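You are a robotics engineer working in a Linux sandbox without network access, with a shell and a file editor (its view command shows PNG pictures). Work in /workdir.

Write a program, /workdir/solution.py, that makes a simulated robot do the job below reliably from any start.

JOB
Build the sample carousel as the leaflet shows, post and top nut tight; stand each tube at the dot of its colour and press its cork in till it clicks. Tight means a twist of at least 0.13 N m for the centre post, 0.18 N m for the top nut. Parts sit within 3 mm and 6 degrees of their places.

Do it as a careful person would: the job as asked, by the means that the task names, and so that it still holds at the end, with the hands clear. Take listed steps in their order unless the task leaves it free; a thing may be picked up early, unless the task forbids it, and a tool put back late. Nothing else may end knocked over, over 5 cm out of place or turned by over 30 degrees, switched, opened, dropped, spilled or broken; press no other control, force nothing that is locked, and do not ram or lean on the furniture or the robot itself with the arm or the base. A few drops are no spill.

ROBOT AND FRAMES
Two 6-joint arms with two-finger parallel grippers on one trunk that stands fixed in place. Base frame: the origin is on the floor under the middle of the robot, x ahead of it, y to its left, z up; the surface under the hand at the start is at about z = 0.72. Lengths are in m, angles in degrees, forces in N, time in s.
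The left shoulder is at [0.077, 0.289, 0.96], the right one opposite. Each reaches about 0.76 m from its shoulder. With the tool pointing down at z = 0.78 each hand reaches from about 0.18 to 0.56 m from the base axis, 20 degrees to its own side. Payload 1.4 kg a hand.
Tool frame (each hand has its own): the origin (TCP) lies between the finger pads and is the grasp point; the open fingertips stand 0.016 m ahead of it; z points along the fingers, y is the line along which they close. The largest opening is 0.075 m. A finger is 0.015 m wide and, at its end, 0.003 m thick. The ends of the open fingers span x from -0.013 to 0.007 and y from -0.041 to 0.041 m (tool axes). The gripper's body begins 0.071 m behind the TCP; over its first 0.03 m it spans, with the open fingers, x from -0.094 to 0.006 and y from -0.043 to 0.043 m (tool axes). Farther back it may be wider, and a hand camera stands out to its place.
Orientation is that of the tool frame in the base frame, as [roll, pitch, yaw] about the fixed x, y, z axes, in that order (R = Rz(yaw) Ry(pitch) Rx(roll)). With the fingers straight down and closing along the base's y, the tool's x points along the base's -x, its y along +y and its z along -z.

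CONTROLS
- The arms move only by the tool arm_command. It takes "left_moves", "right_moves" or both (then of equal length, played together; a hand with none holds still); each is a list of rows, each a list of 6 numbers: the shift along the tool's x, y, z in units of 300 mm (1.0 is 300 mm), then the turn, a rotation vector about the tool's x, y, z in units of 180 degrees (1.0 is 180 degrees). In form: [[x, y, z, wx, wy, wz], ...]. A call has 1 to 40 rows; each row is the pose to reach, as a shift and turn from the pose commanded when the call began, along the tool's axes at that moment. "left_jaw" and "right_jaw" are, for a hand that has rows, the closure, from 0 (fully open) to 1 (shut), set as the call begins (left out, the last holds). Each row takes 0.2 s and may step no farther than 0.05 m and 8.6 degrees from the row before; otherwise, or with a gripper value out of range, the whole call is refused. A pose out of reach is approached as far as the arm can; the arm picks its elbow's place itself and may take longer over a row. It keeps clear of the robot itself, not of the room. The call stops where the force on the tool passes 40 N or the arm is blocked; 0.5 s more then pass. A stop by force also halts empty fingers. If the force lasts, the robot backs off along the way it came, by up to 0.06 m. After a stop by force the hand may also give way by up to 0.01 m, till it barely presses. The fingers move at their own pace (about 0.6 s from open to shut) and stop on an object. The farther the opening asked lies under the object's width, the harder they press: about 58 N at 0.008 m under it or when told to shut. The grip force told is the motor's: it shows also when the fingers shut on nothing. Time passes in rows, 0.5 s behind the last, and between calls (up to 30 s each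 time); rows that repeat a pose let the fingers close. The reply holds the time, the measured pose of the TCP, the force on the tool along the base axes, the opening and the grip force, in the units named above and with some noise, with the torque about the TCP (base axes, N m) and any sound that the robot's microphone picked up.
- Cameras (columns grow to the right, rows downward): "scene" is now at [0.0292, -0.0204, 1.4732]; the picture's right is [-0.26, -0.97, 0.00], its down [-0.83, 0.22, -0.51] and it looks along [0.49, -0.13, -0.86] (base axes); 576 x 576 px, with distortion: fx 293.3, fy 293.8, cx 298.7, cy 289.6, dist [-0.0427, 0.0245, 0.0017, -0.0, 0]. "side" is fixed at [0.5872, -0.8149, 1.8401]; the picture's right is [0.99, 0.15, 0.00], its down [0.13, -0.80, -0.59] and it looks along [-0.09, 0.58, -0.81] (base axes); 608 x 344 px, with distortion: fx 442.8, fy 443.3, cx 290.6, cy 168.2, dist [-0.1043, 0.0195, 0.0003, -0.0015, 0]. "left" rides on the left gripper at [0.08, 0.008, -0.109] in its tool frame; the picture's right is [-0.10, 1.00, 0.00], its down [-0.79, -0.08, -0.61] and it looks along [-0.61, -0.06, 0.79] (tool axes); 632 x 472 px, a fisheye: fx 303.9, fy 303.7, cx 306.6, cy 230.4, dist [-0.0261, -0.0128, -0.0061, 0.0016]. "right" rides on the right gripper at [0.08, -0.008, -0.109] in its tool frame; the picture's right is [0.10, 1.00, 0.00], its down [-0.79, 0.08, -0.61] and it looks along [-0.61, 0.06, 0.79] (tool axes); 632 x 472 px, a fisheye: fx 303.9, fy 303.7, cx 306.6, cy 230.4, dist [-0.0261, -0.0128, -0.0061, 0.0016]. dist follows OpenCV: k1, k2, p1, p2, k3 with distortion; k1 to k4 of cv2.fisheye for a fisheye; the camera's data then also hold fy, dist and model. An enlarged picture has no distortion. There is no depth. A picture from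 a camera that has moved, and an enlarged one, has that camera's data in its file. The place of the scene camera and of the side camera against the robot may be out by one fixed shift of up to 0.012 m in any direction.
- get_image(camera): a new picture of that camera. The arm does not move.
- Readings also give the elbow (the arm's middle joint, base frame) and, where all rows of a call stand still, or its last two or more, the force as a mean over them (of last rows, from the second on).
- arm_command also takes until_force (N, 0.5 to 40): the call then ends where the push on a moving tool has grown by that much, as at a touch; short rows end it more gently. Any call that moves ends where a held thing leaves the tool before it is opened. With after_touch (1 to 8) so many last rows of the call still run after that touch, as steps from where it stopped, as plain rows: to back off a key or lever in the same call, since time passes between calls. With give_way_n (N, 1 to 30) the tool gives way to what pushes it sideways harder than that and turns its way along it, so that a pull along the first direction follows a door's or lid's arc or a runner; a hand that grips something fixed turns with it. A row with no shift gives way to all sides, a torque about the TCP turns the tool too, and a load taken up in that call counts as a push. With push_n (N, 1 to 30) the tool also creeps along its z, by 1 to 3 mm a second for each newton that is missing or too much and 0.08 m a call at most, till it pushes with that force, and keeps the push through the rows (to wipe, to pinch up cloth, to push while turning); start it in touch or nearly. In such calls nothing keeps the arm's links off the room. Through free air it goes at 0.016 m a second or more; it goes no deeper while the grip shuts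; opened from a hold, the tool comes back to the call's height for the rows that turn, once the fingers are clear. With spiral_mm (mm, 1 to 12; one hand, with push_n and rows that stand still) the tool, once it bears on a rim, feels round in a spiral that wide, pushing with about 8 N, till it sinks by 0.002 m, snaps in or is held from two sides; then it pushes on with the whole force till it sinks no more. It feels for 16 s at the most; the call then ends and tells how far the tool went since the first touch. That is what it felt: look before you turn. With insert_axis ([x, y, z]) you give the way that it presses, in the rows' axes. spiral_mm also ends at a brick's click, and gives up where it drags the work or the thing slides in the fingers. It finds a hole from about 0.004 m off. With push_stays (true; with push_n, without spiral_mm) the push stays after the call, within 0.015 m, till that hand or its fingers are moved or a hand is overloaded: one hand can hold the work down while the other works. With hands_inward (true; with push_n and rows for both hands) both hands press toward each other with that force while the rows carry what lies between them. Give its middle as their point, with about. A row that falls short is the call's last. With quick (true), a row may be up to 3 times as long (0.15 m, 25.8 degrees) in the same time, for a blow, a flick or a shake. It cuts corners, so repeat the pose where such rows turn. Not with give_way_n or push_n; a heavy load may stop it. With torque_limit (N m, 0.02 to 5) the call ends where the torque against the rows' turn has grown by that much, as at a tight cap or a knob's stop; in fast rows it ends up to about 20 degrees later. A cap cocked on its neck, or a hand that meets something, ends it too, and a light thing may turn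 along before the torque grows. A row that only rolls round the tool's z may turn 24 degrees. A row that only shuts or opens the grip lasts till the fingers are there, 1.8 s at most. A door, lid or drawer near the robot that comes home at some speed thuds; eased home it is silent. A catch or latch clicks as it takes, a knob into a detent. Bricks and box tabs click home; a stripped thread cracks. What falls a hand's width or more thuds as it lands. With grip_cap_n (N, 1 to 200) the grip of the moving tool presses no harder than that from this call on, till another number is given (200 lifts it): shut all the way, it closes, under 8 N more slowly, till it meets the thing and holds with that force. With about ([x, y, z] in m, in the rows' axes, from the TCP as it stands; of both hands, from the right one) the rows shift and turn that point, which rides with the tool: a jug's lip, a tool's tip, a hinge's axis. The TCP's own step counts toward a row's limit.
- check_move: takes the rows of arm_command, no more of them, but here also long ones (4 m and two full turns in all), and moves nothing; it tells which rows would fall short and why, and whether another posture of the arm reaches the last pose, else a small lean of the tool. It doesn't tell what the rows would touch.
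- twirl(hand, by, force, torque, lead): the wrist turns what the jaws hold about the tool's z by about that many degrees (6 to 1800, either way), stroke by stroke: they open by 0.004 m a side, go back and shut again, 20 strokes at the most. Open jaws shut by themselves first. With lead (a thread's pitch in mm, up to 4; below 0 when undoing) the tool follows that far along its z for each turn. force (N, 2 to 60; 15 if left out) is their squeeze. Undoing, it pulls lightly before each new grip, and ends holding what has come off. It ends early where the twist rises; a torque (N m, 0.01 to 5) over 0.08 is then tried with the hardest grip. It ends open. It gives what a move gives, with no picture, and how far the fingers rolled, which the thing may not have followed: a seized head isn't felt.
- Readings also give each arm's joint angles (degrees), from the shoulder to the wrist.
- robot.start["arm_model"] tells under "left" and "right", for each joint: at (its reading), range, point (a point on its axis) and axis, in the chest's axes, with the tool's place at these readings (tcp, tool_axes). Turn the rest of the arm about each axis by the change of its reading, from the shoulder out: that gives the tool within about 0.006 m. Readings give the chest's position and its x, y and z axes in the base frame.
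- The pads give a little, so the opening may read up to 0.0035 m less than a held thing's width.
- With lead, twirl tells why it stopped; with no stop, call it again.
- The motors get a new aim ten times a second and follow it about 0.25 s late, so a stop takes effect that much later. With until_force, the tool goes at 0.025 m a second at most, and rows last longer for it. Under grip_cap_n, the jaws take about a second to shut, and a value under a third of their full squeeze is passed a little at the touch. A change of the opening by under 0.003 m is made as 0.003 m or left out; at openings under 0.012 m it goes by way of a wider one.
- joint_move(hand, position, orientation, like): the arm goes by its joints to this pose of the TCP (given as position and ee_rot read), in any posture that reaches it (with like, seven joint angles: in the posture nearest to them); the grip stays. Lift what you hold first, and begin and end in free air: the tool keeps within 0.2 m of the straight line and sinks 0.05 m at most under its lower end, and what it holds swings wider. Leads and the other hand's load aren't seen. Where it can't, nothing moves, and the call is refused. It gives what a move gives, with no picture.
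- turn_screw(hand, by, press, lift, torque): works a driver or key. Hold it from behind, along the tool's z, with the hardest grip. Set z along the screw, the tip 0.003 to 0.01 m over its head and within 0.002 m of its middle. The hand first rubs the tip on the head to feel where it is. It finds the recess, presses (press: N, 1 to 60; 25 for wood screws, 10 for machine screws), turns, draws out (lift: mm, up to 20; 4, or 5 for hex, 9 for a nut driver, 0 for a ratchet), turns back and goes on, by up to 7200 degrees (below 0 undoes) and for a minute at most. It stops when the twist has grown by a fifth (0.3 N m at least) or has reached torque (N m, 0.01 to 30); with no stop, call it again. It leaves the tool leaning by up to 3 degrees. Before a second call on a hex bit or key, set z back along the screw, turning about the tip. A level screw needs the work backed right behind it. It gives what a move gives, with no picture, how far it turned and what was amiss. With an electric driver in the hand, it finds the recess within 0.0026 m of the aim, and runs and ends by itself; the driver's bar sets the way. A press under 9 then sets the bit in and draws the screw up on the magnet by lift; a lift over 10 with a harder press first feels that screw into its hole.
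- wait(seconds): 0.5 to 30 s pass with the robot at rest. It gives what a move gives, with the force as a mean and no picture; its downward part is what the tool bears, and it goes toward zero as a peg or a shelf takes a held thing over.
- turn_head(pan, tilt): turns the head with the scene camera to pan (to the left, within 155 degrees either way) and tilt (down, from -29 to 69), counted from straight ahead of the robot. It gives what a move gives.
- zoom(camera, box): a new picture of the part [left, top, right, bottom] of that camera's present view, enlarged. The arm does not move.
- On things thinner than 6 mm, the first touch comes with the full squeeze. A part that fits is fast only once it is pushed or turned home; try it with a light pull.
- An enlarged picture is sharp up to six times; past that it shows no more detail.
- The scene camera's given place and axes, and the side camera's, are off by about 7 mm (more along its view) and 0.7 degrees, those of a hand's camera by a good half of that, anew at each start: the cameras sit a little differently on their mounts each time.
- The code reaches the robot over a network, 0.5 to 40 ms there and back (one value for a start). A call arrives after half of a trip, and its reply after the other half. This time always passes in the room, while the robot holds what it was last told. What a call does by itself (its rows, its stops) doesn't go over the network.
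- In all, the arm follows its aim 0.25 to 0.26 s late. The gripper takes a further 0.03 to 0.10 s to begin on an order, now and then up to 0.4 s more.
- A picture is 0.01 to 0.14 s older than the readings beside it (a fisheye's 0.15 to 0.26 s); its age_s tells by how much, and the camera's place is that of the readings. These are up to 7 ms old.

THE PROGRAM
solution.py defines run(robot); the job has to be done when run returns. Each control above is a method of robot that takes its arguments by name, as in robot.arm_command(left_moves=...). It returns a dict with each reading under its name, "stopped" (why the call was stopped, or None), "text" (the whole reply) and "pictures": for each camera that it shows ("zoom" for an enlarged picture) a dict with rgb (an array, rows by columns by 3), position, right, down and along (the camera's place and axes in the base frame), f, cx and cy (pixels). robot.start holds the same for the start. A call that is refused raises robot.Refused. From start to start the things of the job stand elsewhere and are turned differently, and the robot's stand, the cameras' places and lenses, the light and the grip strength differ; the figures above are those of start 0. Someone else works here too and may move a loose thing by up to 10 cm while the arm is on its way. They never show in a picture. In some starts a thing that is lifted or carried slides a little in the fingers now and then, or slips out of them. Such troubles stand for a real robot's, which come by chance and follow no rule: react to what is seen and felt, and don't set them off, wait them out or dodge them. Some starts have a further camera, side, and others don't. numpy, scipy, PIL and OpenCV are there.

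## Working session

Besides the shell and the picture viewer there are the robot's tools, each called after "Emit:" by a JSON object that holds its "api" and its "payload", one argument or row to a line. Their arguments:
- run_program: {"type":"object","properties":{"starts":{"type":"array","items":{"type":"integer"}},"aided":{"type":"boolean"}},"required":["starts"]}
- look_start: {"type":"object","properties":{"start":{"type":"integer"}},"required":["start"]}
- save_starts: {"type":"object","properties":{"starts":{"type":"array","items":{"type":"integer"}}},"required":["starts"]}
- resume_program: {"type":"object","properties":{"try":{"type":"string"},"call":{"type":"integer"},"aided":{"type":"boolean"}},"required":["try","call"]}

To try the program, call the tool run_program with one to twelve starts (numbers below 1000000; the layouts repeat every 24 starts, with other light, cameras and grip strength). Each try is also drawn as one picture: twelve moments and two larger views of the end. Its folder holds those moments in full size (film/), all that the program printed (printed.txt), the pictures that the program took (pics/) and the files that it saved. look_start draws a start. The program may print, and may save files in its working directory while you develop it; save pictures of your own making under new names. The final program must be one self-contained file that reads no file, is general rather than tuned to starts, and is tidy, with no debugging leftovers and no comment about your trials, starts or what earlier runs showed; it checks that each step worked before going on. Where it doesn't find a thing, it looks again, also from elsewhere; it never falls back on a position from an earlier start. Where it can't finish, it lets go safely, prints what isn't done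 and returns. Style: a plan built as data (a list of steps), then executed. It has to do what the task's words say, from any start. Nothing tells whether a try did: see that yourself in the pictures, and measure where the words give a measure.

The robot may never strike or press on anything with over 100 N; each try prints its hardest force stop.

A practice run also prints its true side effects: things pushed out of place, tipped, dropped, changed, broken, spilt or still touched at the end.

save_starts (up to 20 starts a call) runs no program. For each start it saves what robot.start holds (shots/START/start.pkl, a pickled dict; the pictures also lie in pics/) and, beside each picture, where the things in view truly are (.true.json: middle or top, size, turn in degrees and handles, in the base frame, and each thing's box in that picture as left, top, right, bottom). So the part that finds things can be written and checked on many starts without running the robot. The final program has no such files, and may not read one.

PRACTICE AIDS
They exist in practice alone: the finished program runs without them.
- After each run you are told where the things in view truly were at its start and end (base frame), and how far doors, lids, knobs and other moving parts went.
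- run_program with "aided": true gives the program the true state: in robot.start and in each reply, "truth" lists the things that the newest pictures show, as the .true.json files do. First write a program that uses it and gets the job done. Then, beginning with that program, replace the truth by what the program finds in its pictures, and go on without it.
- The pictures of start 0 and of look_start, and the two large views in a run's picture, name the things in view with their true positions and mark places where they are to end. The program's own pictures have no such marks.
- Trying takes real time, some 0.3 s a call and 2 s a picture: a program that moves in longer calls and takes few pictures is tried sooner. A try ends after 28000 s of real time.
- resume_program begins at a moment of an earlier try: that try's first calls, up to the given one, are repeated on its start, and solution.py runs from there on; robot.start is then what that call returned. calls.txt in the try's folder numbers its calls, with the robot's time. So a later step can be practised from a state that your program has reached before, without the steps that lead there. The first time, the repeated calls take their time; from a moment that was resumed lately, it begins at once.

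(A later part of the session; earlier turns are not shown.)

```bash
cd /workdir; cat src/40_world.py src/45_survey.py
```

```text
# ---------------------------------------------------------------------------
# What stands where, and ways for the hands that touch none of it
# ---------------------------------------------------------------------------

SHOULDER_PLATE = np.array([[-0.11, -0.45, 0.77], [0.15, 0.45, 0.87]])
OVER_ALL = TABLE + 0.16
GRAZE = 0.004  # heights are known so well that this much room above things is counted in addition


@dataclass(eq=False)
class Thing:
    kind: str
    shape: Shape
    pose: np.ndarray
    placed: bool = False
    examined: bool = False

    @property
    def place(self):
        return self.pose[:3, 3]

    @property
    def upright(self):
        return self.pose[2, 2] > 0.9

    def balls(self, pose):
        """Spheres (x, y, z, radius) that stand for the part when it is carried or lies."""
        radius, height = self.shape.radius, self.shape.height
        if radius > height:
            return np.c_[carry(pose, ring(radius - 0.003, 0.003, 20)), np.full(20, 0.003)]
        heights = np.linspace(radius, max(radius, height - radius), 5)
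        return np.c_[carry(pose, heights[:, None] * UP), np.full(5, radius)]

    def posts(self):
        """Upright cylinders (x, y, radius, top) that enclose the part where it is."""
        if self.upright:
            return [(*self.place[:2], radius, self.place[2] + top) for radius, _, top in self.shape.drums()]
        return [(x, y, radius + 0.001, z + radius) for x, y, z, radius in self.balls(self.pose)]

    def overlaps(self, other):
        mine, theirs = np.array(self.posts()), np.array(other.posts())
        apart = np.linalg.norm(mine[:, None, :2] - theirs[:, :2], axis=2) - mine[:, 2:3] - theirs[:, 2]
        return apart.min() < -0.008


@lru_cache
def gripper_balls(opening):
    """Spheres (x, y, z, radius) in the tool's frame that stand for fingers, body, wrist and camera."""
    balls = [(x, y, -0.085, 0.02) for x in (-0.012, -0.044, -0.076) for y in (-0.028, 0, 0.028)]
    balls += [(x, y, -0.072, 0.016) for x in (-0.012, -0.044, -0.076) for y in (-0.072, -0.05, 0.05, 0.072)]
    balls += [(-0.044, 0, -0.125, 0.038), (0.087, 0, -0.116, 0.02), (0.055, 0, -0.118, 0.01), (0.03, 0, -0.118, 0.01)]
    for z in (0.0145, 0.007, -0.001, -0.011, -0.024, -0.04, -0.06):
        radius = np.interp(z, FINGER_LENGTH, FINGER_THICKNESS) / 2
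        for x in np.linspace(FINGER_FRONT - radius, np.interp(z, FINGER_LENGTH, FINGER_BACK) + radius, 4):
            balls += [(x, side * (opening / 2 + radius), z, radius) for side in (-1, 1)]
    return np.array(balls)


def arm_balls(hand, pose, joints, gripper):
    elbow, wrist, side, roll = (T[:3, 3] for T in hand.links(joints, hand.flaws)[2:6])
    links = np.c_[np.r_[np.linspace(elbow, wrist, 5)[2:], [side, roll]], np.full(5, 0.042)]
    return np.r_[links, np.c_[carry(pose, gripper[:, :3]), gripper[:, 3]]]


def parking(hand):
    return frame(tool_axes(-15 * hand.sign, 0), [0.22, hand.sign * 0.26, 0.98])


def route(hand, A, B):
    """Poses from A to B, swinging round the shoulder, eased at both ends; without A."""
    def coordinates(T):
        bearing = hand.bearing(T[:3, 3])
        R = about(UP, -bearing) @ T[:3, :3] @ tool_axes(0, 0)
        return np.r_[bearing, length((T[:3, 3] - hand.root)[:2]), T[2, 3],
                     Rotation.from_matrix(R).as_euler("ZYX", degrees=True)]

    def between(share):
        bearing, radius, z, *angles = a + share * (b - a)
        R = about(UP, bearing) @ Rotation.from_euler("ZYX", angles, degrees=True).as_matrix() @ tool_axes(0, 0)
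        return frame(R, np.r_[(hand.root + radius * toward(bearing))[:2], z])

    if max(gap(A, B)) < 1e-4:
        return []
    a, b = coordinates(A), coordinates(B)
    shares = np.linspace(0, 1, 9)
    coarse = [between(share) for share in shares]
    swings = np.abs(np.diff([hand.joints(pose) for pose in coarse], axis=0)).max(1).clip(0, 30)
    rows = np.cumsum([0] + [max(*np.divide(gap(P, Q), (0.04, 7.5)), swing / 10, 1e-3)
                            for P, Q, swing in zip(coarse, coarse[1:], swings)])
    pace = np.r_[0.5, np.ones(math.ceil(rows[-1]) - 1), 0.5]
    return [between(share) for share in np.interp(np.cumsum(pace) / pace.sum(), rows / rows[-1], shares)]


def overpasses(start, goal):
    """Corners for ways straight up, across and straight down, ever higher."""
    for height in np.arange(min(start[2, 3], goal[2, 3]), max(start[2, 3], goal[2, 3], 0.96) + 0.03, 0.025):
        yield [shifted(T, max(0.0, height - T[2, 3]) * UP) for T in (start, goal)]


def detours(hand, start, goal):
    """Corners for ways that swerve at random."""
    chance = np.random.default_rng(0)
    for _ in range(200):
        A, B = (shifted(T, chance.uniform([-0.08, -0.08, 0], [0.05, 0.08, 0.15]) * chance.random()) for T in (start, goal))
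        across = route(hand, A, B)
        middle = shifted(across[len(across) // 2], chance.uniform([-0.12, -0.1, -0.03], [0.1, 0.1, 0.14]))
        yield [A, turned(middle, about(UP, chance.uniform(-30, 30)), middle[:3, 3]), B]


class World:
    """The things on the table and the two hands, of which one is parked while the other works."""

    def __init__(self, hands):
        self.hands = hands
        self.parked_balls = {hand: arm_balls(hand, parking(hand), hand.joints(parking(hand)), gripper_balls(FULL_OPENING))
                             for hand in hands}
        self.things = []
        self.may_lie, self.misses = {"post"}, []
        self.clutter, self.bare = np.zeros((0, 4)), np.zeros((0, 2))
        self.floor, self.outermost = OVER_ALL, np.zeros((0, 4))
        self.directions = ring(1.0, 0, 8)[:, :2]
        self.extent = 0.6 * self.directions[:, 0] + 0.28 * np.abs(self.directions[:, 1])

    def resting(self, *ignore):
        held = [hand.load for hand in self.hands]
        return [thing for thing in self.things if thing not in ignore and thing not in held]

    def loose(self, kind):
        return [thing for thing in self.things if thing.kind == kind and not thing.placed]

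    def get(self, kind):
        for thing in self.things:
            if thing.kind == kind:
                return thing
        raise Trouble(f"the {kind} is not to be seen")

    def fence(self, table_yaw):
        """Takes the parts' outline, along the table's edges, as the limit beyond which unknown things may stand."""
        self.outermost = np.r_[self.outermost, [post for thing in self.things for post in thing.posts()]]
        self.directions = (ring(1.0, 0, 8) @ about(UP, table_yaw).T)[:, :2]
        self.extent = (self.outermost[:, :2] @ self.directions.T + self.outermost[:, 2:3]).max(0) + [0, 0.04] * 4
        self.floor = TABLE

    def apart(self, balls, ignore=()):
        """Each sphere's distance from the things on the table."""
        posts = np.array([post for thing in self.resting(*ignore) for post in thing.posts()] + list(self.clutter))
        posts = posts.reshape(-1, 4)
        aside = np.linalg.norm(balls[:, None, :2] - posts[:, :2], axis=2) - posts[:, 2]
        above = balls[:, 2:3] - posts[:, 3] + GRAZE
        distances = np.hypot(aside.clip(0), above.clip(0)) + np.maximum(aside, above).clip(None, 0)
        return distances.min(1, initial=1.0) - balls[:, 3]

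    def room(self, balls, ignore=()):
        """Each sphere's distance from the table, the things on it, the fence and the robot's plate."""
        centres, radii = balls[:, :3], balls[:, 3]
        leeway = np.interp(centres[:, 2] - TABLE, [0.02, 0.08, 0.3, 0.34], [0.025, 0.06, 0.06, 0.09])
        shoulders = np.max([self.directions @ hand.root[:2] for hand in self.hands], axis=0)
        limits = np.maximum(self.extent + leeway[:, None], shoulders + 0.08)
        return np.min([centres[:, 2] - self.floor + GRAZE - radii,
                       (limits - centres[:, :2] @ self.directions.T).min(1) - radii,
                       np.linalg.norm(centres - centres.clip(*SHOULDER_PLATE), axis=1) - 0.005 - radii,
                       self.apart(balls, ignore)], axis=0)

    def clearance(self, hand, poses, opening, ignore=(), with_load=False, postures=None):
        """The least room that the arm has at any of the poses; negative if one is out of reach."""
        gripper, balls = gripper_balls(opening), []
        for pose, joints in zip(poses, postures or map(hand.posture, poses)):
            if hand.slack(joints) < 3:
                return -1.0
            balls.append(arm_balls(hand, pose, joints, gripper))
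            if with_load and hand.load:
                balls.append(hand.load.balls(pose @ hand.load_pose))
        balls = np.concatenate(balls)
        others = self.parked_balls[self.other(hand)]
        apart = np.linalg.norm(balls[:, None, :3] - others[:, :3], axis=2) - balls[:, 3:] - others[:, 3]
        return float(min(self.room(balls, ignore).min(), apart.min() - 0.02))

    def other(self, hand):
        return self.hands[self.hands[0] is hand]

    def way(self, hand, goal, opening):
        """Poses that lead to the goal as directly as is well clear of everything; or None."""
        start = hand.pose
        room = partial(self.clearance, hand, opening=opening, with_load=True)
        needs = [min(0.002, room([T]) - 0.002) for T in (start, goal)]

        def ways(all_corners):
            for corners in all_corners:
                if room(corners) > max(min(needs), -1):
                    up, *legs, down = (route(hand, A, B) for A, B in zip([start] + corners, corners + [goal]))
                    across = sum(legs, [])
                    clear = room(up[-1:] + across or [goal])
                    if clear > max(min(needs), -1) and all(room(leg) > need for leg, need in zip((up, down), needs) if leg):
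                        yield clear - 0.0001 * len(up + down), up + across + down or [goal]

        best = best_of(ways(overpasses(start, goal)), 0.014)
        return best_of(itertools.chain([best], ways(detours(hand, start, goal))), 0.006)[1]

    def move(self, hand, goal, opening=None):
        for _ in range(3):
            poses = self.way(hand, goal, hand.opening if opening is None else opening)
            if poses is None:
                raise Trouble(f"no free way for the {hand.side} hand")
            hand.anchor()
            hand.play([hand.to_read(pose) for pose in poses], opening)
            hand.come_to_rest()
            distance, angle = gap(hand.pose, goal)
            if distance < 0.015 and angle < 4:
                return
        raise Trouble(f"the {hand.side} hand does not get where it should")

    def park(self, hand):
        if gap(hand.pose, parking(hand))[0] > 0.03:
            self.move(hand, parking(hand))

    def travel(self, hand, goal, opening=None):
        self.park(self.other(hand))
        self.move(hand, goal, opening)


def viewpoint(hand, target, axes, distance, off_axis=12.0):
    """The tool's pose from which its camera sees the target at a distance, off_axis degrees from the fingers' way."""
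    sight = axes @ about([0, 1, 0], -off_axis) @ UP
    return frame(axes, target - distance * sight - axes @ hand.eye[:3, 3])


# ---------------------------------------------------------------------------
# Finding the loose parts by colour and outline in several views
# ---------------------------------------------------------------------------

@dataclass(frozen=True)
class Kind:
    """How a part looks. tint: logs of its brightness, red over green and yellow over blue, against the table's."""

    shape: Shape
    tint: tuple
    core: tuple  # radius, foot and top of the region that shows this tint
    count: int = 1
    spread: float = 0.04

    @property
    def middle(self):
        return (self.core[1] + self.core[2]) / 2

    def core_points(self):
        radius, foot, top = self.core
        return np.concatenate([ring(radius, z, 8) for z in np.linspace(foot, top, 3)])

    def likeness(self, tints):
        strength = length(self.tint[1:])
        a, b = unit(self.tint[1:])
        scales = np.array([[1 / 0.5, 0, 0], np.r_[0, a, b] / (self.spread + 0.3 * strength),
                           np.r_[0, -b, a] / (self.spread + 0.08 * strength)], np.float32)
        return np.exp(-0.5 * (((tints - np.float32(self.tint)) @ scales.T) ** 2).sum(-1))


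LABELS = {"green": (-0.85, -0.38, 0.29), "yellow": (-0.3, 0.19, 1.05), "red": (-0.85, 0.9, 0.45),
          "purple": (-0.3, 0.33, -0.42), "orange": (-0.5, 0.58, 1.15), "blue": (-0.65, -0.38, -0.72),
          "pink": (-0.05, 0.43, 0.03)}
KINDS = {"disc": Kind(DISC, (0.19, 0.18, 0.34), (0.03, 0.004, 0.006)),
         **{f"{colour} tube": Kind(TUBE, tint, (0.008, 0.033, 0.055)) for colour, tint in LABELS.items()},
         "post": Kind(POST, (0.0, 0.19, 0.75), (0.007, 0.008, 0.044)),
         "nut": Kind(NUT, (-0.6, 0.27, 0.24), (0.009, 0.016, 0.03)),
         "cork": Kind(CORK, (-0.05, 0.27, 0.45), (0.01, 0.016, 0.024), 7)}
BARE_TABLE = Kind(None, (0, 0.01, 0.02), None, spread=0.1)


def resting_poses(kind, place, step=None):
    """The ways in which a part may stand at a place; with a step in degrees, also those in which it may lie there."""
    foot = np.r_[place[:2], TABLE]
    if kind.shape is DISC:
        return [frame(about(UP, yaw), foot) for yaw in np.arange(0, 360 / 7, 360 / 7 / 12)]
    poses = [frame(p=foot)]
    for yaw in range(0, 360, step) if step else ():
        R = about(UP, yaw) @ about([0, 1, 0], 90)
        poses.append(frame(R, foot + kind.shape.radius * UP - R[:, 2] * kind.middle))
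    return poses


def doubt_at_rest(shape, pose):
    """How far a part that rests on the table or in the rack may be from its supposed pose."""
    if pose[2, 2] > 0.9:
        return [0.01, 0.01, 0.002 if shape is TUBE else 0.001, 0.003, 0.003, 0.1 if shape in (BASE, DISC) else 1e-6]
    return [0.001, 0.01, 0.01, 0.2, 0.003, 1e-6]


class Survey:
    """Wide views of the table from several places."""

    def __init__(self, views, base):
        self.plan = Plan(base[:2, 3] - [0.36, 0.5], base[:2, 3] + [0.45, 0.56], 0.003)
        for view in views:
            self.mask(view)
        cells = self.plan.points(TABLE)
        distance = np.linalg.norm(cells - base[:3, 3], axis=2)
        bare = (distance > 0.105) & (distance < 0.17) & ((cells - base[:3, 3]) @ base[:3, 3] < -0.02)
        for _ in range(2):
            self.views, self.tints = [], []
            for view in views:
                self.add(view, cells[bare][::3])
            bare = (self.likeness(BARE_TABLE, cells) > 0.45) & (distance < 0.4)

    @staticmethod
    def mask(view):
        """Marks the gripper and the dark corners of the lens as blind."""
        pixels = np.moveaxis(np.mgrid[2:view.size[0]:4, 2:view.size[1]:4], 0, -1)
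        off_centre = np.linalg.norm(pixels - view.centre, axis=2) > 0.97 * view.focal[0]
        covered = gripper_hides(view, carry(view.camera, view.rays(pixels.reshape(-1, 2))), 0.003)
        view.blind = cv2.resize((off_centre | covered.reshape(off_centre.shape)).T.astype(np.float32), tuple(view.size))

    def add(self, view, bare_points):
        """Takes in a view, its colours measured against those of the bare table."""
        pixels = view.project(bare_points)
        pixels = pixels[view.shows(pixels, 3)]
        if len(pixels) >= 50:
            logs = np.log(view.smooth(0.8) + 8)
            red, green, blue = np.moveaxis(logs - np.median(sample(logs, pixels), axis=0), 2, 0)
            self.tints.append(np.dstack([(red + green + blue) / 3, red - green, (red + green) / 2 - blue]))
            self.views.append(view)

    def likenesses(self, kind, points):
        """Per view, how much the points look like a kind of part, and whether it shows them."""
        pixels = [view.project(points).astype(np.float32) for view in self.views]
        shown = np.array([view.shows(at, 2) for view, at in zip(self.views, pixels)])
        return np.array([kind.likeness(sample(tints, at)) for tints, at in zip(self.tints, pixels)]) * shown, shown

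    def likeness(self, kind, points):
        likenesses, shown = self.likenesses(kind, points)
        return likenesses.sum(0) / (shown.sum(0) + 0.7)

    def candidates(self, kind, height, others):
        """Places at which something at a height over the table has the colour of a kind of part."""
        likeness = self.likeness(kind, self.plan.points(TABLE + height)).astype(np.float32)
        for x, y, radius, _ in (post for other in others for post in other.posts()):
            likeness[np.linalg.norm(self.plan.xy - [x, y], axis=2) < radius + 0.002] = 0
        inner, outer = (cv2.GaussianBlur(likeness, (0, 0), size * kind.shape.radius / self.plan.cell)
                        for size in (0.5, 1.5))
        cells = peaks(inner - 0.8 * outer, 6, 0.02)[:4 + 2 * kind.count]
        return [self.plan.place(cell, TABLE) for cell in cells]

    def judge(self, kind, poses, others):
        """A mark for a part near one of several poses at one place, and its best pose there."""
        place = poses[0][:3, 3]
        nearest = sorted(self.views, key=lambda view: (not view.shows(view.project(place), 20),
                                                       length(view.camera[:3, 3] - place)))[:4]
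        results = [search(kind.shape, pose, nearest, 0.007 if kind.shape.height < 0.05 else 0.009, others)
                   for pose in poses]
        pose = max(results, key=lambda result: result[1])[0]
        pose = fit(kind.shape, pose, nearest, doubt_at_rest(kind.shape, pose), others, (0.003, 0.0015))[0]
        edges = search(kind.shape, pose, nearest, 0.0008, others)[1]
        pose[2, 3] = max(pose[2, 3], place[2])
        return edges * math.sqrt(self.likeness(kind, carry(pose, kind.core_points())).mean()), pose

    def options(self, name, may_lie, others):
        """Mark and thing for each place at which a kind of part may stand or lie."""
        kind = KINDS[name]
        trials = [resting_poses(kind, place) for place in self.candidates(kind, kind.middle, others)]
        if may_lie and kind.shape is not DISC:
            trials += [resting_poses(kind, place, 12)[1:] for place in self.candidates(kind, kind.shape.radius, others)]
        return [(mark, Thing(name, kind.shape, pose)) for mark, pose in (self.judge(kind, poses, others) for poses in trials)]

    def find(self, wanted, others, may_lie, misses):
        """The wanted parts, so many of each kind, with their marks; the best mark wins each place.

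        Places at which a closer look has missed a part count for less.
        """
        options = [(mark * 0.5 ** sum(kind == name and length(place - thing.place) < 0.015 for kind, place in misses), thing)
                   for name in wanted if wanted[name] for mark, thing in self.options(name, name in may_lie, others)]
        found, taken = [], list(others)
        for mark, thing in sorted(options, key=lambda option: -option[0]):
            if sum(other.kind == thing.kind for other, _ in found) < wanted[thing.kind]:
                if mark > 0.04 and not any(map(thing.overlaps, taken)):
                    found.append((thing, mark))
                    taken.append(thing)
        return found

    def table_yaw(self):
        """The direction across the longest straight edge of the bare table."""
        slopes = np.dstack(np.gradient(self.likeness(BARE_TABLE, self.plan.points(TABLE)))).reshape(-1, 2)

        def sharpness(yaw):
            across = toward(yaw)[:2]
            lines = (self.plan.xy @ across).ravel() / (3 * self.plan.cell)
            return np.square(np.bincount((lines - lines.min()).astype(int), slopes @ across)).sum()

        return max(range(-90, 90), key=sharpness)

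    def bare(self, things):
        """Places between the parts at which the table is bare or has only a part on it."""
        bare = self.likeness(BARE_TABLE, self.plan.points(TABLE)) > 0.3
        for x, y, radius, _ in (post for thing in things if thing.shape is not TUBE for post in thing.posts()):
            bare[np.linalg.norm(self.plan.xy - [x, y], axis=2) < radius + 0.015] = True
        cells = cv2.erode(bare.astype(np.uint8), cv2.getStructuringElement(cv2.MORPH_ELLIPSE, (17, 17)))[::3, ::3] > 0
        places, directions = self.plan.xy[::3, ::3][cells], ring(1.0, 0, 36)[:, :2]
        extent = np.max([directions @ thing.place[:2] for thing in things], axis=0)
        return places[(places @ directions.T < extent).all(1)]

    def clutter(self, things):
        """Upright cylinders (x, y, radius, top) over what else stands between the parts, such as the rack."""
        likenesses, shown = self.likenesses(BARE_TABLE, self.plan.points(TABLE))
        taken = (likenesses.max(0) < 0.1) & (shown.sum(0) >= 2)
        distances = [np.linalg.norm(self.plan.xy - thing.place[:2], axis=2) for thing in things]
        taken &= np.min(distances, axis=0) < 0.14
        for x, y, radius, _ in (post for thing in things if thing.shape is not TUBE for post in thing.posts()):
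            taken[np.linalg.norm(self.plan.xy - [x, y], axis=2) < radius + 0.006] = False
        cells = cv2.erode(taken.astype(np.uint8), np.ones((7, 7), np.uint8))[::3, ::3] > 0
        places = self.plan.xy[::3, ::3][cells]
        return np.c_[places, np.full(len(places), 0.014), np.full(len(places), TABLE + 0.032)]
```

```bash
cd /workdir; cat src/50_looking.py src/60_handling.py
```

```text
# ---------------------------------------------------------------------------
# Getting to know the table
# ---------------------------------------------------------------------------

# x, y (to the hand's own side), z, azimuth (likewise) and lean of the tool for the wide views
LOOKOUTS = ((0.27, 0.26, 1.0, 0, 6), (0.36, 0.26, 1.04, 0, 18), (0.42, 0.21, 1.04, -30, 12),
            (0.42, 0.11, 1.05, 10, 22), (0.31, 0.08, 1.0, 0, 6))


def lookouts(world, hand, aside=0.0):
    """Takes the hand to each of the lookouts that it can reach, shifted outward by `aside`."""
    for x, y, z, azimuth, lean in LOOKOUTS:
        for more in (0, 4, 8, 12):
            pose = frame(tool_axes(azimuth * hand.sign, lean + more), [x, (y + aside) * hand.sign, z])
            if hand.slack(hand.posture(pose)) > 5 and world.way(hand, pose, FULL_OPENING):
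                world.travel(hand, pose, FULL_OPENING)
                yield
                break


def find_base(world):
    for hand in world.hands:
        pose = spot_base(hand.look())
        if pose is not None:
            return pose
    for hand in world.hands:
        for _ in lookouts(world, hand):
            pose = spot_base(hand.look())
            if pose is not None:
                return pose
    raise Trouble("the carousel's base is not to be seen")


def telling_viewpoint(world, hand, calibration):
    """The free viewpoint of the base that would improve the arm's calibration most."""
    target, options = calibration.base[:3, 3] + BASE_TOP * UP, []
    for turn, lean, roll, distance in itertools.product(range(-60, 61, 20), range(0, 51, 10), (-50, 0, 50),
                                                        (0.27, 0.32, 0.38)):
        pose = viewpoint(hand, target, tool_axes(hand.bearing(target) + turn, lean, roll), distance, 14)
        if length(pose[:2, 3]) < length(target[:2]) - 0.03 and pose[2, 3] > world.floor + 0.03:
            read = hand.to_read(pose)
            if hand.slack(hand.joints(read)) > 9:
                options.append((calibration.news(hand, read), pose))
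    for _, pose in sorted(options, key=lambda option: -option[0]):
        if world.clearance(hand, [pose], FULL_OPENING) > 0.005 and world.way(hand, pose, FULL_OPENING):
            return pose
    raise Trouble(f"the {hand.side} hand finds no place from which to look at the base")


def calibrate(world):
    """Calibrates both arms on the base and takes the wide views."""
    calibration, views = Calibration(world.hands, find_base(world)), []

    def measure(hand, margin):
        view = hand.look(BASE.hull(calibration.base, margin))
        sighting = sight_base(view)
        if sighting is not None:
            calibration.add(hand, view.read, sighting)
        return sighting is not None

    for hand in world.hands:
        seen = 0
        for attempt in range(12):
            world.travel(hand, telling_viewpoint(world, hand, calibration), FULL_OPENING)
            seen += measure(hand, 0.005 if seen > 1 else 0.02 + 0.005 * attempt)
            if seen == 7:
                break
        else:
            raise Trouble(f"the {hand.side} camera does not see the base well")
        own = []
        for _ in lookouts(world, hand):
            own.append(hand.look())
            if own[-1].shows(own[-1].project(ring(DOT_CIRCLE, BASE_TOP, 7, calibration.base[:3, 3]))).all():
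                measure(hand, 0.005)
        locate_fingers(hand, own)
        views += [(hand, view) for view in own]
    for hand, view in views:
        hand.locate(view)
    world.things.append(Thing("base", BASE, calibration.base, placed=True))
    return [view for _, view in views]


def take_stock(world, views):
    """Finds all loose parts in the wide views. Those that have not moved keep their closer measured poses."""
    survey = Survey(views, world.get("base").pose)
    built = [thing for thing in world.things if thing.placed]
    wanted = {name: kind.count - sum(thing.kind == name for thing in built) for name, kind in KINDS.items()}
    known = [thing for thing in world.things if thing.examined and not thing.placed]
    world.things = list(built)
    for thing, _ in survey.find(wanted, built, world.may_lie, world.misses):
        same = [old for old in known if old.kind == thing.kind and length(old.place - thing.place) < 0.008]
        world.things.append(same[0] if same else thing)
    world.clutter = survey.clutter(world.things)
    world.fence(survey.table_yaw())
    world.bare = np.r_[world.bare, survey.bare(world.things)]


def go_and_see(world, target):
    """Takes a hand to where it has a good view of a point."""
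    for hand in sorted(world.hands, key=lambda hand: length(hand.root - target)):
        for lean, turn, distance in itertools.product((15, 0, 30, 45, -15), (0, -30, 30), (0.28, 0.34, 0.4)):
            pose = viewpoint(hand, target, tool_axes(hand.bearing(target) + turn, lean), distance, 18)
            if hand.slack(hand.posture(pose)) > 6:
                if world.clearance(hand, [pose], FULL_OPENING) > 0.01 and world.way(hand, pose, FULL_OPENING):
                    world.travel(hand, pose, FULL_OPENING)
                    return hand
    raise Trouble("no hand gets a free view")


def recognise(world, hand, thing, guesses):
    """Looks for a resting part near the guessed poses. Notes where it is, and tells its pose as this hand sees it."""
    for radius in (0.012, 0.025):
        view = hand.look(np.concatenate([thing.shape.hull(guess, radius) for guess in guesses]))
        pose, share = sight(thing.shape, guesses, view, radius, partial(doubt_at_rest, thing.shape), world.resting(thing))
        thing.examined = share > 0.25
        if thing.examined:
            like = max(guesses, key=lambda guess: guess[:3, 2] @ pose[:3, 2])
            thing.pose = shifted(pose, (like[2, 3] - pose[2, 3]) * UP)
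            return pose
    world.misses.append((thing.kind, thing.place))
    raise Trouble(f"the {thing.kind} is not where it was")


def examine(world, thing):
    """A closer look at a part that may lie: the wide views do not tell its ends apart."""
    kind = KINDS[thing.kind]
    middle = carry(thing.pose, kind.middle * UP)
    recognise(world, go_and_see(world, middle), thing, [thing.pose] + resting_poses(kind, middle, 10))


def in_the_way(world, hand, view, *ignore):
    """The things that may hide others in a view."""
    held = [Thing(hand.load.kind, hand.load.shape, view.tool @ hand.load_pose)] if hand.load else []
    return world.resting(*ignore) + held


def by_colour(base, view, others):
    """Of the base's seven poses that look alike but for the dots' colours, the one that the view shows."""
    dots = carry(base, ring(DOT_CIRCLE, BASE_TOP, 7))
    pixels = view.project(dots)
    shown = view.shows(pixels, 4) & ~gripper_hides(view, dots)
    for other in others:
        shown &= ~other.shape.hides(other.pose, dots, view.camera[:3, 3], 0.003)
    hues = hue_saturation(sample(view.smooth(3), pixels))[0]
    misses = [np.abs(wrap(hues - np.roll(list(HUES.values()), step)))[shown].clip(0, 40).sum() + 25 * bool(step)
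              for step in range(7)]
    return base @ frame(about(UP, np.argmin(misses) * 360 / 7))


def carousel(world):
    """The base and, once it is on, the disc; and their common shape."""
    fixed = [thing for thing in world.things if thing.placed and thing.shape in (BASE, DISC)]
    return fixed, Stack([(thing.shape, inverse(fixed[0].pose) @ thing.pose) for thing in fixed])


def move_carousel(world, pose):
    """Notes a new pose of the base; all that is built so far goes with it."""
    before = world.get("base").pose
    turn = about(UP, heading(pose[:3, 0]) - heading(before[:3, 0]))
    for thing in world.things:
        if thing.placed:
            thing.pose = shifted(turned(thing.pose, turn, before[:3, 3]), pose[:3, 3] - before[:3, 3])


def see_carousel(world, hand, radius=0.008):
    """Measures where the carousel stands, and tells the view."""
    base, (fixed, stack) = world.get("base"), carousel(world)
    view = hand.look(np.concatenate([thing.shape.hull(thing.pose, radius / 2) for thing in world.things if thing.placed]))
    others = in_the_way(world, hand, view, *fixed)
    for yaws, reach in (([0], radius), (range(-24, 25, 4), radius), (range(-24, 25, 6), 2.5 * radius)):
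        guesses = [base.pose @ frame(about(UP, yaw)) for yaw in yaws]
        pose, share = sight(stack, guesses, view, reach, lambda _: [0.005] * 3 + [0.004, 0.004, 0.1], others)
        if share > 0.5:
            move_carousel(world, pose)
            move_carousel(world, by_colour(base.pose, view, in_the_way(world, hand, view, base)))
            return view
    raise Trouble("the carousel is not where it was")


def look_again(world, aside):
    """Finds the carousel and the loose parts anew."""
    world.floor = OVER_ALL
    views = [hand.look() for hand in world.hands for _ in lookouts(world, hand, aside)]
    base = world.get("base")
    move_carousel(world, search(carousel(world)[1], base.pose, views, 0.11)[0])
    see_carousel(world, go_and_see(world, base.place + 0.04 * UP), 0.014)
    take_stock(world, views)


# ---------------------------------------------------------------------------
# Choosing grips
# ---------------------------------------------------------------------------

LEANS = (0, 8, 16, 24, 32, 40, 48, 56, 60, 64, 68, 72, 76, 84, 92, 100, 110, 120,
         -8, -16, -24, -32, -44, -52, -60, -68, -76, -84, -92, -100, -110, -120)
WORKING_LEANS = (0, 8, 16, 24, 32, 40)
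GOOD_HOLD = 15


@dataclass(frozen=True)
class Grip:
    """A point of the pads, `ahead` of the TCP, meets the part's axis at `height`, where the part is `width` wide."""

    height: float
    ahead: float
    width: float
    force: float

    @property
    def opening(self):
        return self.width + 0.011

    def pose(self, part, azimuth, lean):
        """The tool's pose on a part; azimuth and lean count in the part's frame."""
        axes = tool_axes(azimuth, lean)
        return part @ frame(axes, self.height * UP - self.ahead * axes[:, 2])


GRIPS = {POST: Grip(0.040, 0.009, 0.022, 40), DISC: Grip(0.015, 0.009, 0.021, 40), NUT: Grip(0.0235, 0.005, 0.030, 34),
         TUBE: Grip(0.079, 0.009, 0.025, 30), CORK: Grip(0.019, 0.005, 0.030, 40)}


@dataclass(frozen=True)
class Hold:
    hand: Hand
    lean: float
    azimuth: float
    mark: float


def headroom(shape):
    """How far over a grip the fingertips are well clear of the part."""
    return shape.height - GRIPS[shape].height + 0.03


def comfort(world, hand, thing, pose, lift=0.0):
    """A mark for a tool pose on a part, from the room around it and in the joints; -inf if it will not do."""
    if pose[2, 2] > -0.3 or hand.slack(hand.joints(pose)) < -5:
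        return -math.inf
    poses = [pose, shifted(pose, max(lift, headroom(thing.shape)) * UP)]
    postures = [hand.posture(at) for at in poses]
    slack = min(map(hand.slack, postures))
    room = world.clearance(hand, poses, GRIPS[thing.shape].opening, [thing], postures=postures) if slack > 4 else 0.0
    if room < 0.003:
        return -math.inf
    joints = postures[0]
    wrist_play = math.exp(-((180 - joints[1:4].sum()) / 8) ** 2)  # a wrist that hangs straight down is loose
    return min(room, 0.012) * 1000 + min(slack, 15) / 2 - abs(joints[5]) / 30 + 12 * (-pose[2, 2] - 1) - 3 * wrist_play


def best_hold(world, hand, thing, pose, lean, lift=0.0):
    """The best way for a hand to hold a part that is at a pose, with a given lean."""
    azimuths = heading(-pose[2]) + np.arange(0, 360, 10)
    marks = [comfort(world, hand, thing, GRIPS[thing.shape].pose(pose, azimuth, lean), lift) for azimuth in azimuths]
    return Hold(hand, lean, azimuths[np.argmax(marks)], max(marks))


class Station:
    """A pose at which a part is taken or left."""

    def __init__(self, world, thing, pose, leans=LEANS, lift=0.0):
        self.world, self.pose, self.leans = world, pose, leans
        self.hold = lru_cache(None)(lambda hand, lean: best_hold(world, hand, thing, pose, lean, lift))

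    def link(self, other):
        """A good hold here that also serves at the other station, with the worse of both marks."""
        best = Hold(None, 0, 0, -math.inf)
        for lean, hand in itertools.product(self.leans, self.world.hands):
            if best.mark < GOOD_HOLD and lean in other.leans:
                hold = self.hold(hand, lean)
                if hold.mark > best.mark and other.hold(hand, lean).mark > best.mark:
                    best = replace(hold, mark=min(hold.mark, other.hold(hand, lean).mark))
        return best


def free_spots(world, thing):
    """Places on the bare table with room for the part, the roomiest first."""
    points = np.c_[world.bare, np.full(len(world.bare), TABLE + 0.02)]
    room = world.apart(np.c_[points, np.zeros(len(points))], [thing]) - thing.shape.radius
    spots = []
    for i in np.argsort(-room):
        if room[i] > 0.02 and all(length(points[i] - spot) > 0.04 for spot in spots):
            spots.append(points[i])
    return spots


def next_move(world, thing, seat):
    """How to take a part, and the station to which: its seat, or else one from which it gets there in two or three."""
    here = Station(world, thing, thing.pose)
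    direct = here.link(seat)
    if direct.mark > 4:
        return direct, seat
    kind, spots = KINDS[thing.kind], free_spots(world, thing)
    standing = [Station(world, thing, resting_poses(kind, spot)[0]) for spot in spots]

    def onward(start):
        marks = ((min(start.link(then).mark, seat.link(then).mark), then) for then in standing if seat.link(then).hand)
        return best_of(marks, 9)

    def options():
        yield direct.mark + 3, seat
        yield onward(here)
        for spot in () if thing.upright else spots[:6]:
            for pose in resting_poses(kind, spot, 30)[1:]:
                via = Station(world, thing, pose)
                if world.apart(thing.balls(pose), [thing]).min() > 0.015 and here.link(via).hand:
                    yield min(here.link(via).mark, onward(via)[0]) - 2, via

    mark, station = best_of(options(), min(4.0, here.link(here).mark - 2))
    if mark == -math.inf:
        raise Trouble(f"no grip takes the {thing.kind} toward its place")
    return here.link(station), station


# ---------------------------------------------------------------------------
# Taking a part, and putting it down
# ---------------------------------------------------------------------------

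def load_pose(hand):
    return hand.pose @ hand.load_pose


def carrying(hand, goal, azimuth):
    """The tool's pose in which the load has its foot at the goal and stands along its axis."""
    held = hand.load_pose[:3, 2]
    axes = tool_axes(azimuth, math.degrees(math.atan2(-held[0], -held[2])))
    axes = aligning(axes @ held, UP) @ axes
    return goal @ frame(axes, -axes @ hand.load_pose[:3, 3])


def see_load(hand):
    """Measures how the load sits in the fingers, where it may have slid or swung."""
    shape, held = hand.load.shape, hand.load_pose
    view = hand.look(np.r_[shape.hull(load_pose(hand), 0.006), shape.hull(shifted(load_pose(hand), -0.015 * UP))])
    down, pivot = -view.tool[2, :3] * [1, 0, 1], GRIPS[shape].ahead * UP
    guesses = [view.tool @ turned(shifted(held, slide * down), about([0, 1, 0], swing), pivot)
               for swing in (0, -7, 7, -14, 14) for slide in (0, -0.004, 0.004, 0.008, 0.012, 0.016, 0.02)]
    doubt = [0.002] * 3 + [0.03, 0.03, 0.05 if shape is DISC else 1e-6]
    pose, share = sight(shape, guesses, view, 0.004, lambda _: doubt)
    if share < 0.25:
        raise Trouble(f"the {hand.load.kind} does not sit in the fingers as it should")
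    hand.load_pose = inverse(view.tool) @ pose


def reach_down(hand, pose):
    """Lowers the open fingers from over a part to their grip on it."""
    hand.anchor()
    hand.follow([shifted(pose, (hand.pose[2, 3] - pose[2, 3] - 0.008) * UP), shifted(pose, 0.006 * UP)])
    hand.slide(pose, 0.003)
    hand.settle(pose, 0.0015)


def close_on(hand, thing):
    grip = GRIPS[thing.shape]
    hand.jaws(0, grip_cap_n=grip.force)
    if not -0.004 < hand.opening - grip.width < 0.002:
        raise Trouble(f"the fingers missed the {thing.kind}")


def lift_clear(world, hand, least=0.0):
    """Raises the hand straight up until its load is clear of what it stood in."""
    load = load_pose(hand)
    for height in np.arange(least, 0.11, 0.01):
        if world.apart(hand.load.balls(shifted(load, (height - 0.012) * UP))).min() > 0.003:
            break
    hand.rise(height)


def pick(world, thing, hold):
    """Takes a part and lifts it; False if a closer look shows that the hold does not serve."""
    hand, grip = hold.hand, GRIPS[thing.shape]
    world.travel(hand, shifted(grip.pose(thing.pose, hold.azimuth, hold.lean), headroom(thing.shape) * UP), grip.opening)
    seen = recognise(world, hand, thing, [thing.pose])
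    if comfort(world, hand, thing, grip.pose(thing.pose, hold.azimuth, hold.lean)) == -math.inf:
        return False
    reach_down(hand, grip.pose(seen, hold.azimuth, hold.lean))
    close_on(hand, thing)
    hand.load, hand.load_pose = thing, inverse(hand.pose) @ seen
    lift_clear(world, hand, 0.04)
    see_load(hand)
    return True


def let_go(hand):
    """Opens the fingers and takes them straight up off the part."""
    thing, hand.load = hand.load, None
    hand.jaws(GRIPS[thing.shape].opening)
    hand.rise(headroom(thing.shape))


def put_down(world, hand, goal, azimuth):
    """Leaves the load on the table."""
    world.travel(hand, shifted(carrying(hand, goal, azimuth), 0.03 * UP))
    see_load(hand)
    pose = carrying(hand, goal, azimuth)
    hand.slide(shifted(pose, 0.01 * UP))
    hand.anchor()
    hand.follow([pose], 4.5, 0.004)
    hand.follow([shifted(pose, (hand.pose[2, 3] - pose[2, 3]) * UP)], 1)
    left = load_pose(hand)
    hand.load.pose = frame(aligning(left[:3, 2], goal[:3, 2]) @ left[:3, :3], np.r_[left[:2, 3], goal[2, 3]])
    let_go(hand)


def relay(world, thing, hold, station):
    if pick(world, thing, hold):
        put_down(world, hold.hand, station.pose, station.hold(hold.hand, hold.lean).azimuth)


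def fetch(world, thing, seat, lift):
    """Takes a part in a grip that serves at its seat, by way of other places if need be; tells the hold there."""
    if thing.kind in world.may_lie and not thing.examined:
        examine(world, thing)
    for _ in range(6):
        final = Station(world, thing, seat, WORKING_LEANS, lift)
        hold, station = next_move(world, thing, final)
        if station is not final:
            relay(world, thing, hold, station)
        elif pick(world, thing, hold):
            return final.hold(hold.hand, hold.lean)
    raise Trouble(f"the {thing.kind} does not get to its place")


def hemmed_in(world, cork, pose):
    """Whether a cork at a pose would be hard to take once the tubes stand in the carousel."""
    later = copy.copy(world)
    later.things = [thing for thing in world.things if thing.shape is CORK]
    later.things.append(Thing("carousel", FINISHED_CAROUSEL, world.get("base").pose))
    station = Station(later, cork, pose)
    return station.link(station).mark < 6


def make_room(world):
    """Moves the corks that the finished carousel would hem in to roomier places."""
    for cork in world.loose("cork"):
        if hemmed_in(world, cork, cork.pose):
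            here = Station(world, cork, cork.pose)
            stations = (Station(world, cork, resting_poses(KINDS["cork"], spot)[0]) for spot in free_spots(world, cork))
            _, station = best_of(((here.link(there).mark, there) for there in stations
                                  if not hemmed_in(world, cork, there.pose)), 9)
            if station:
                relay(world, cork, here.link(station), station)
```

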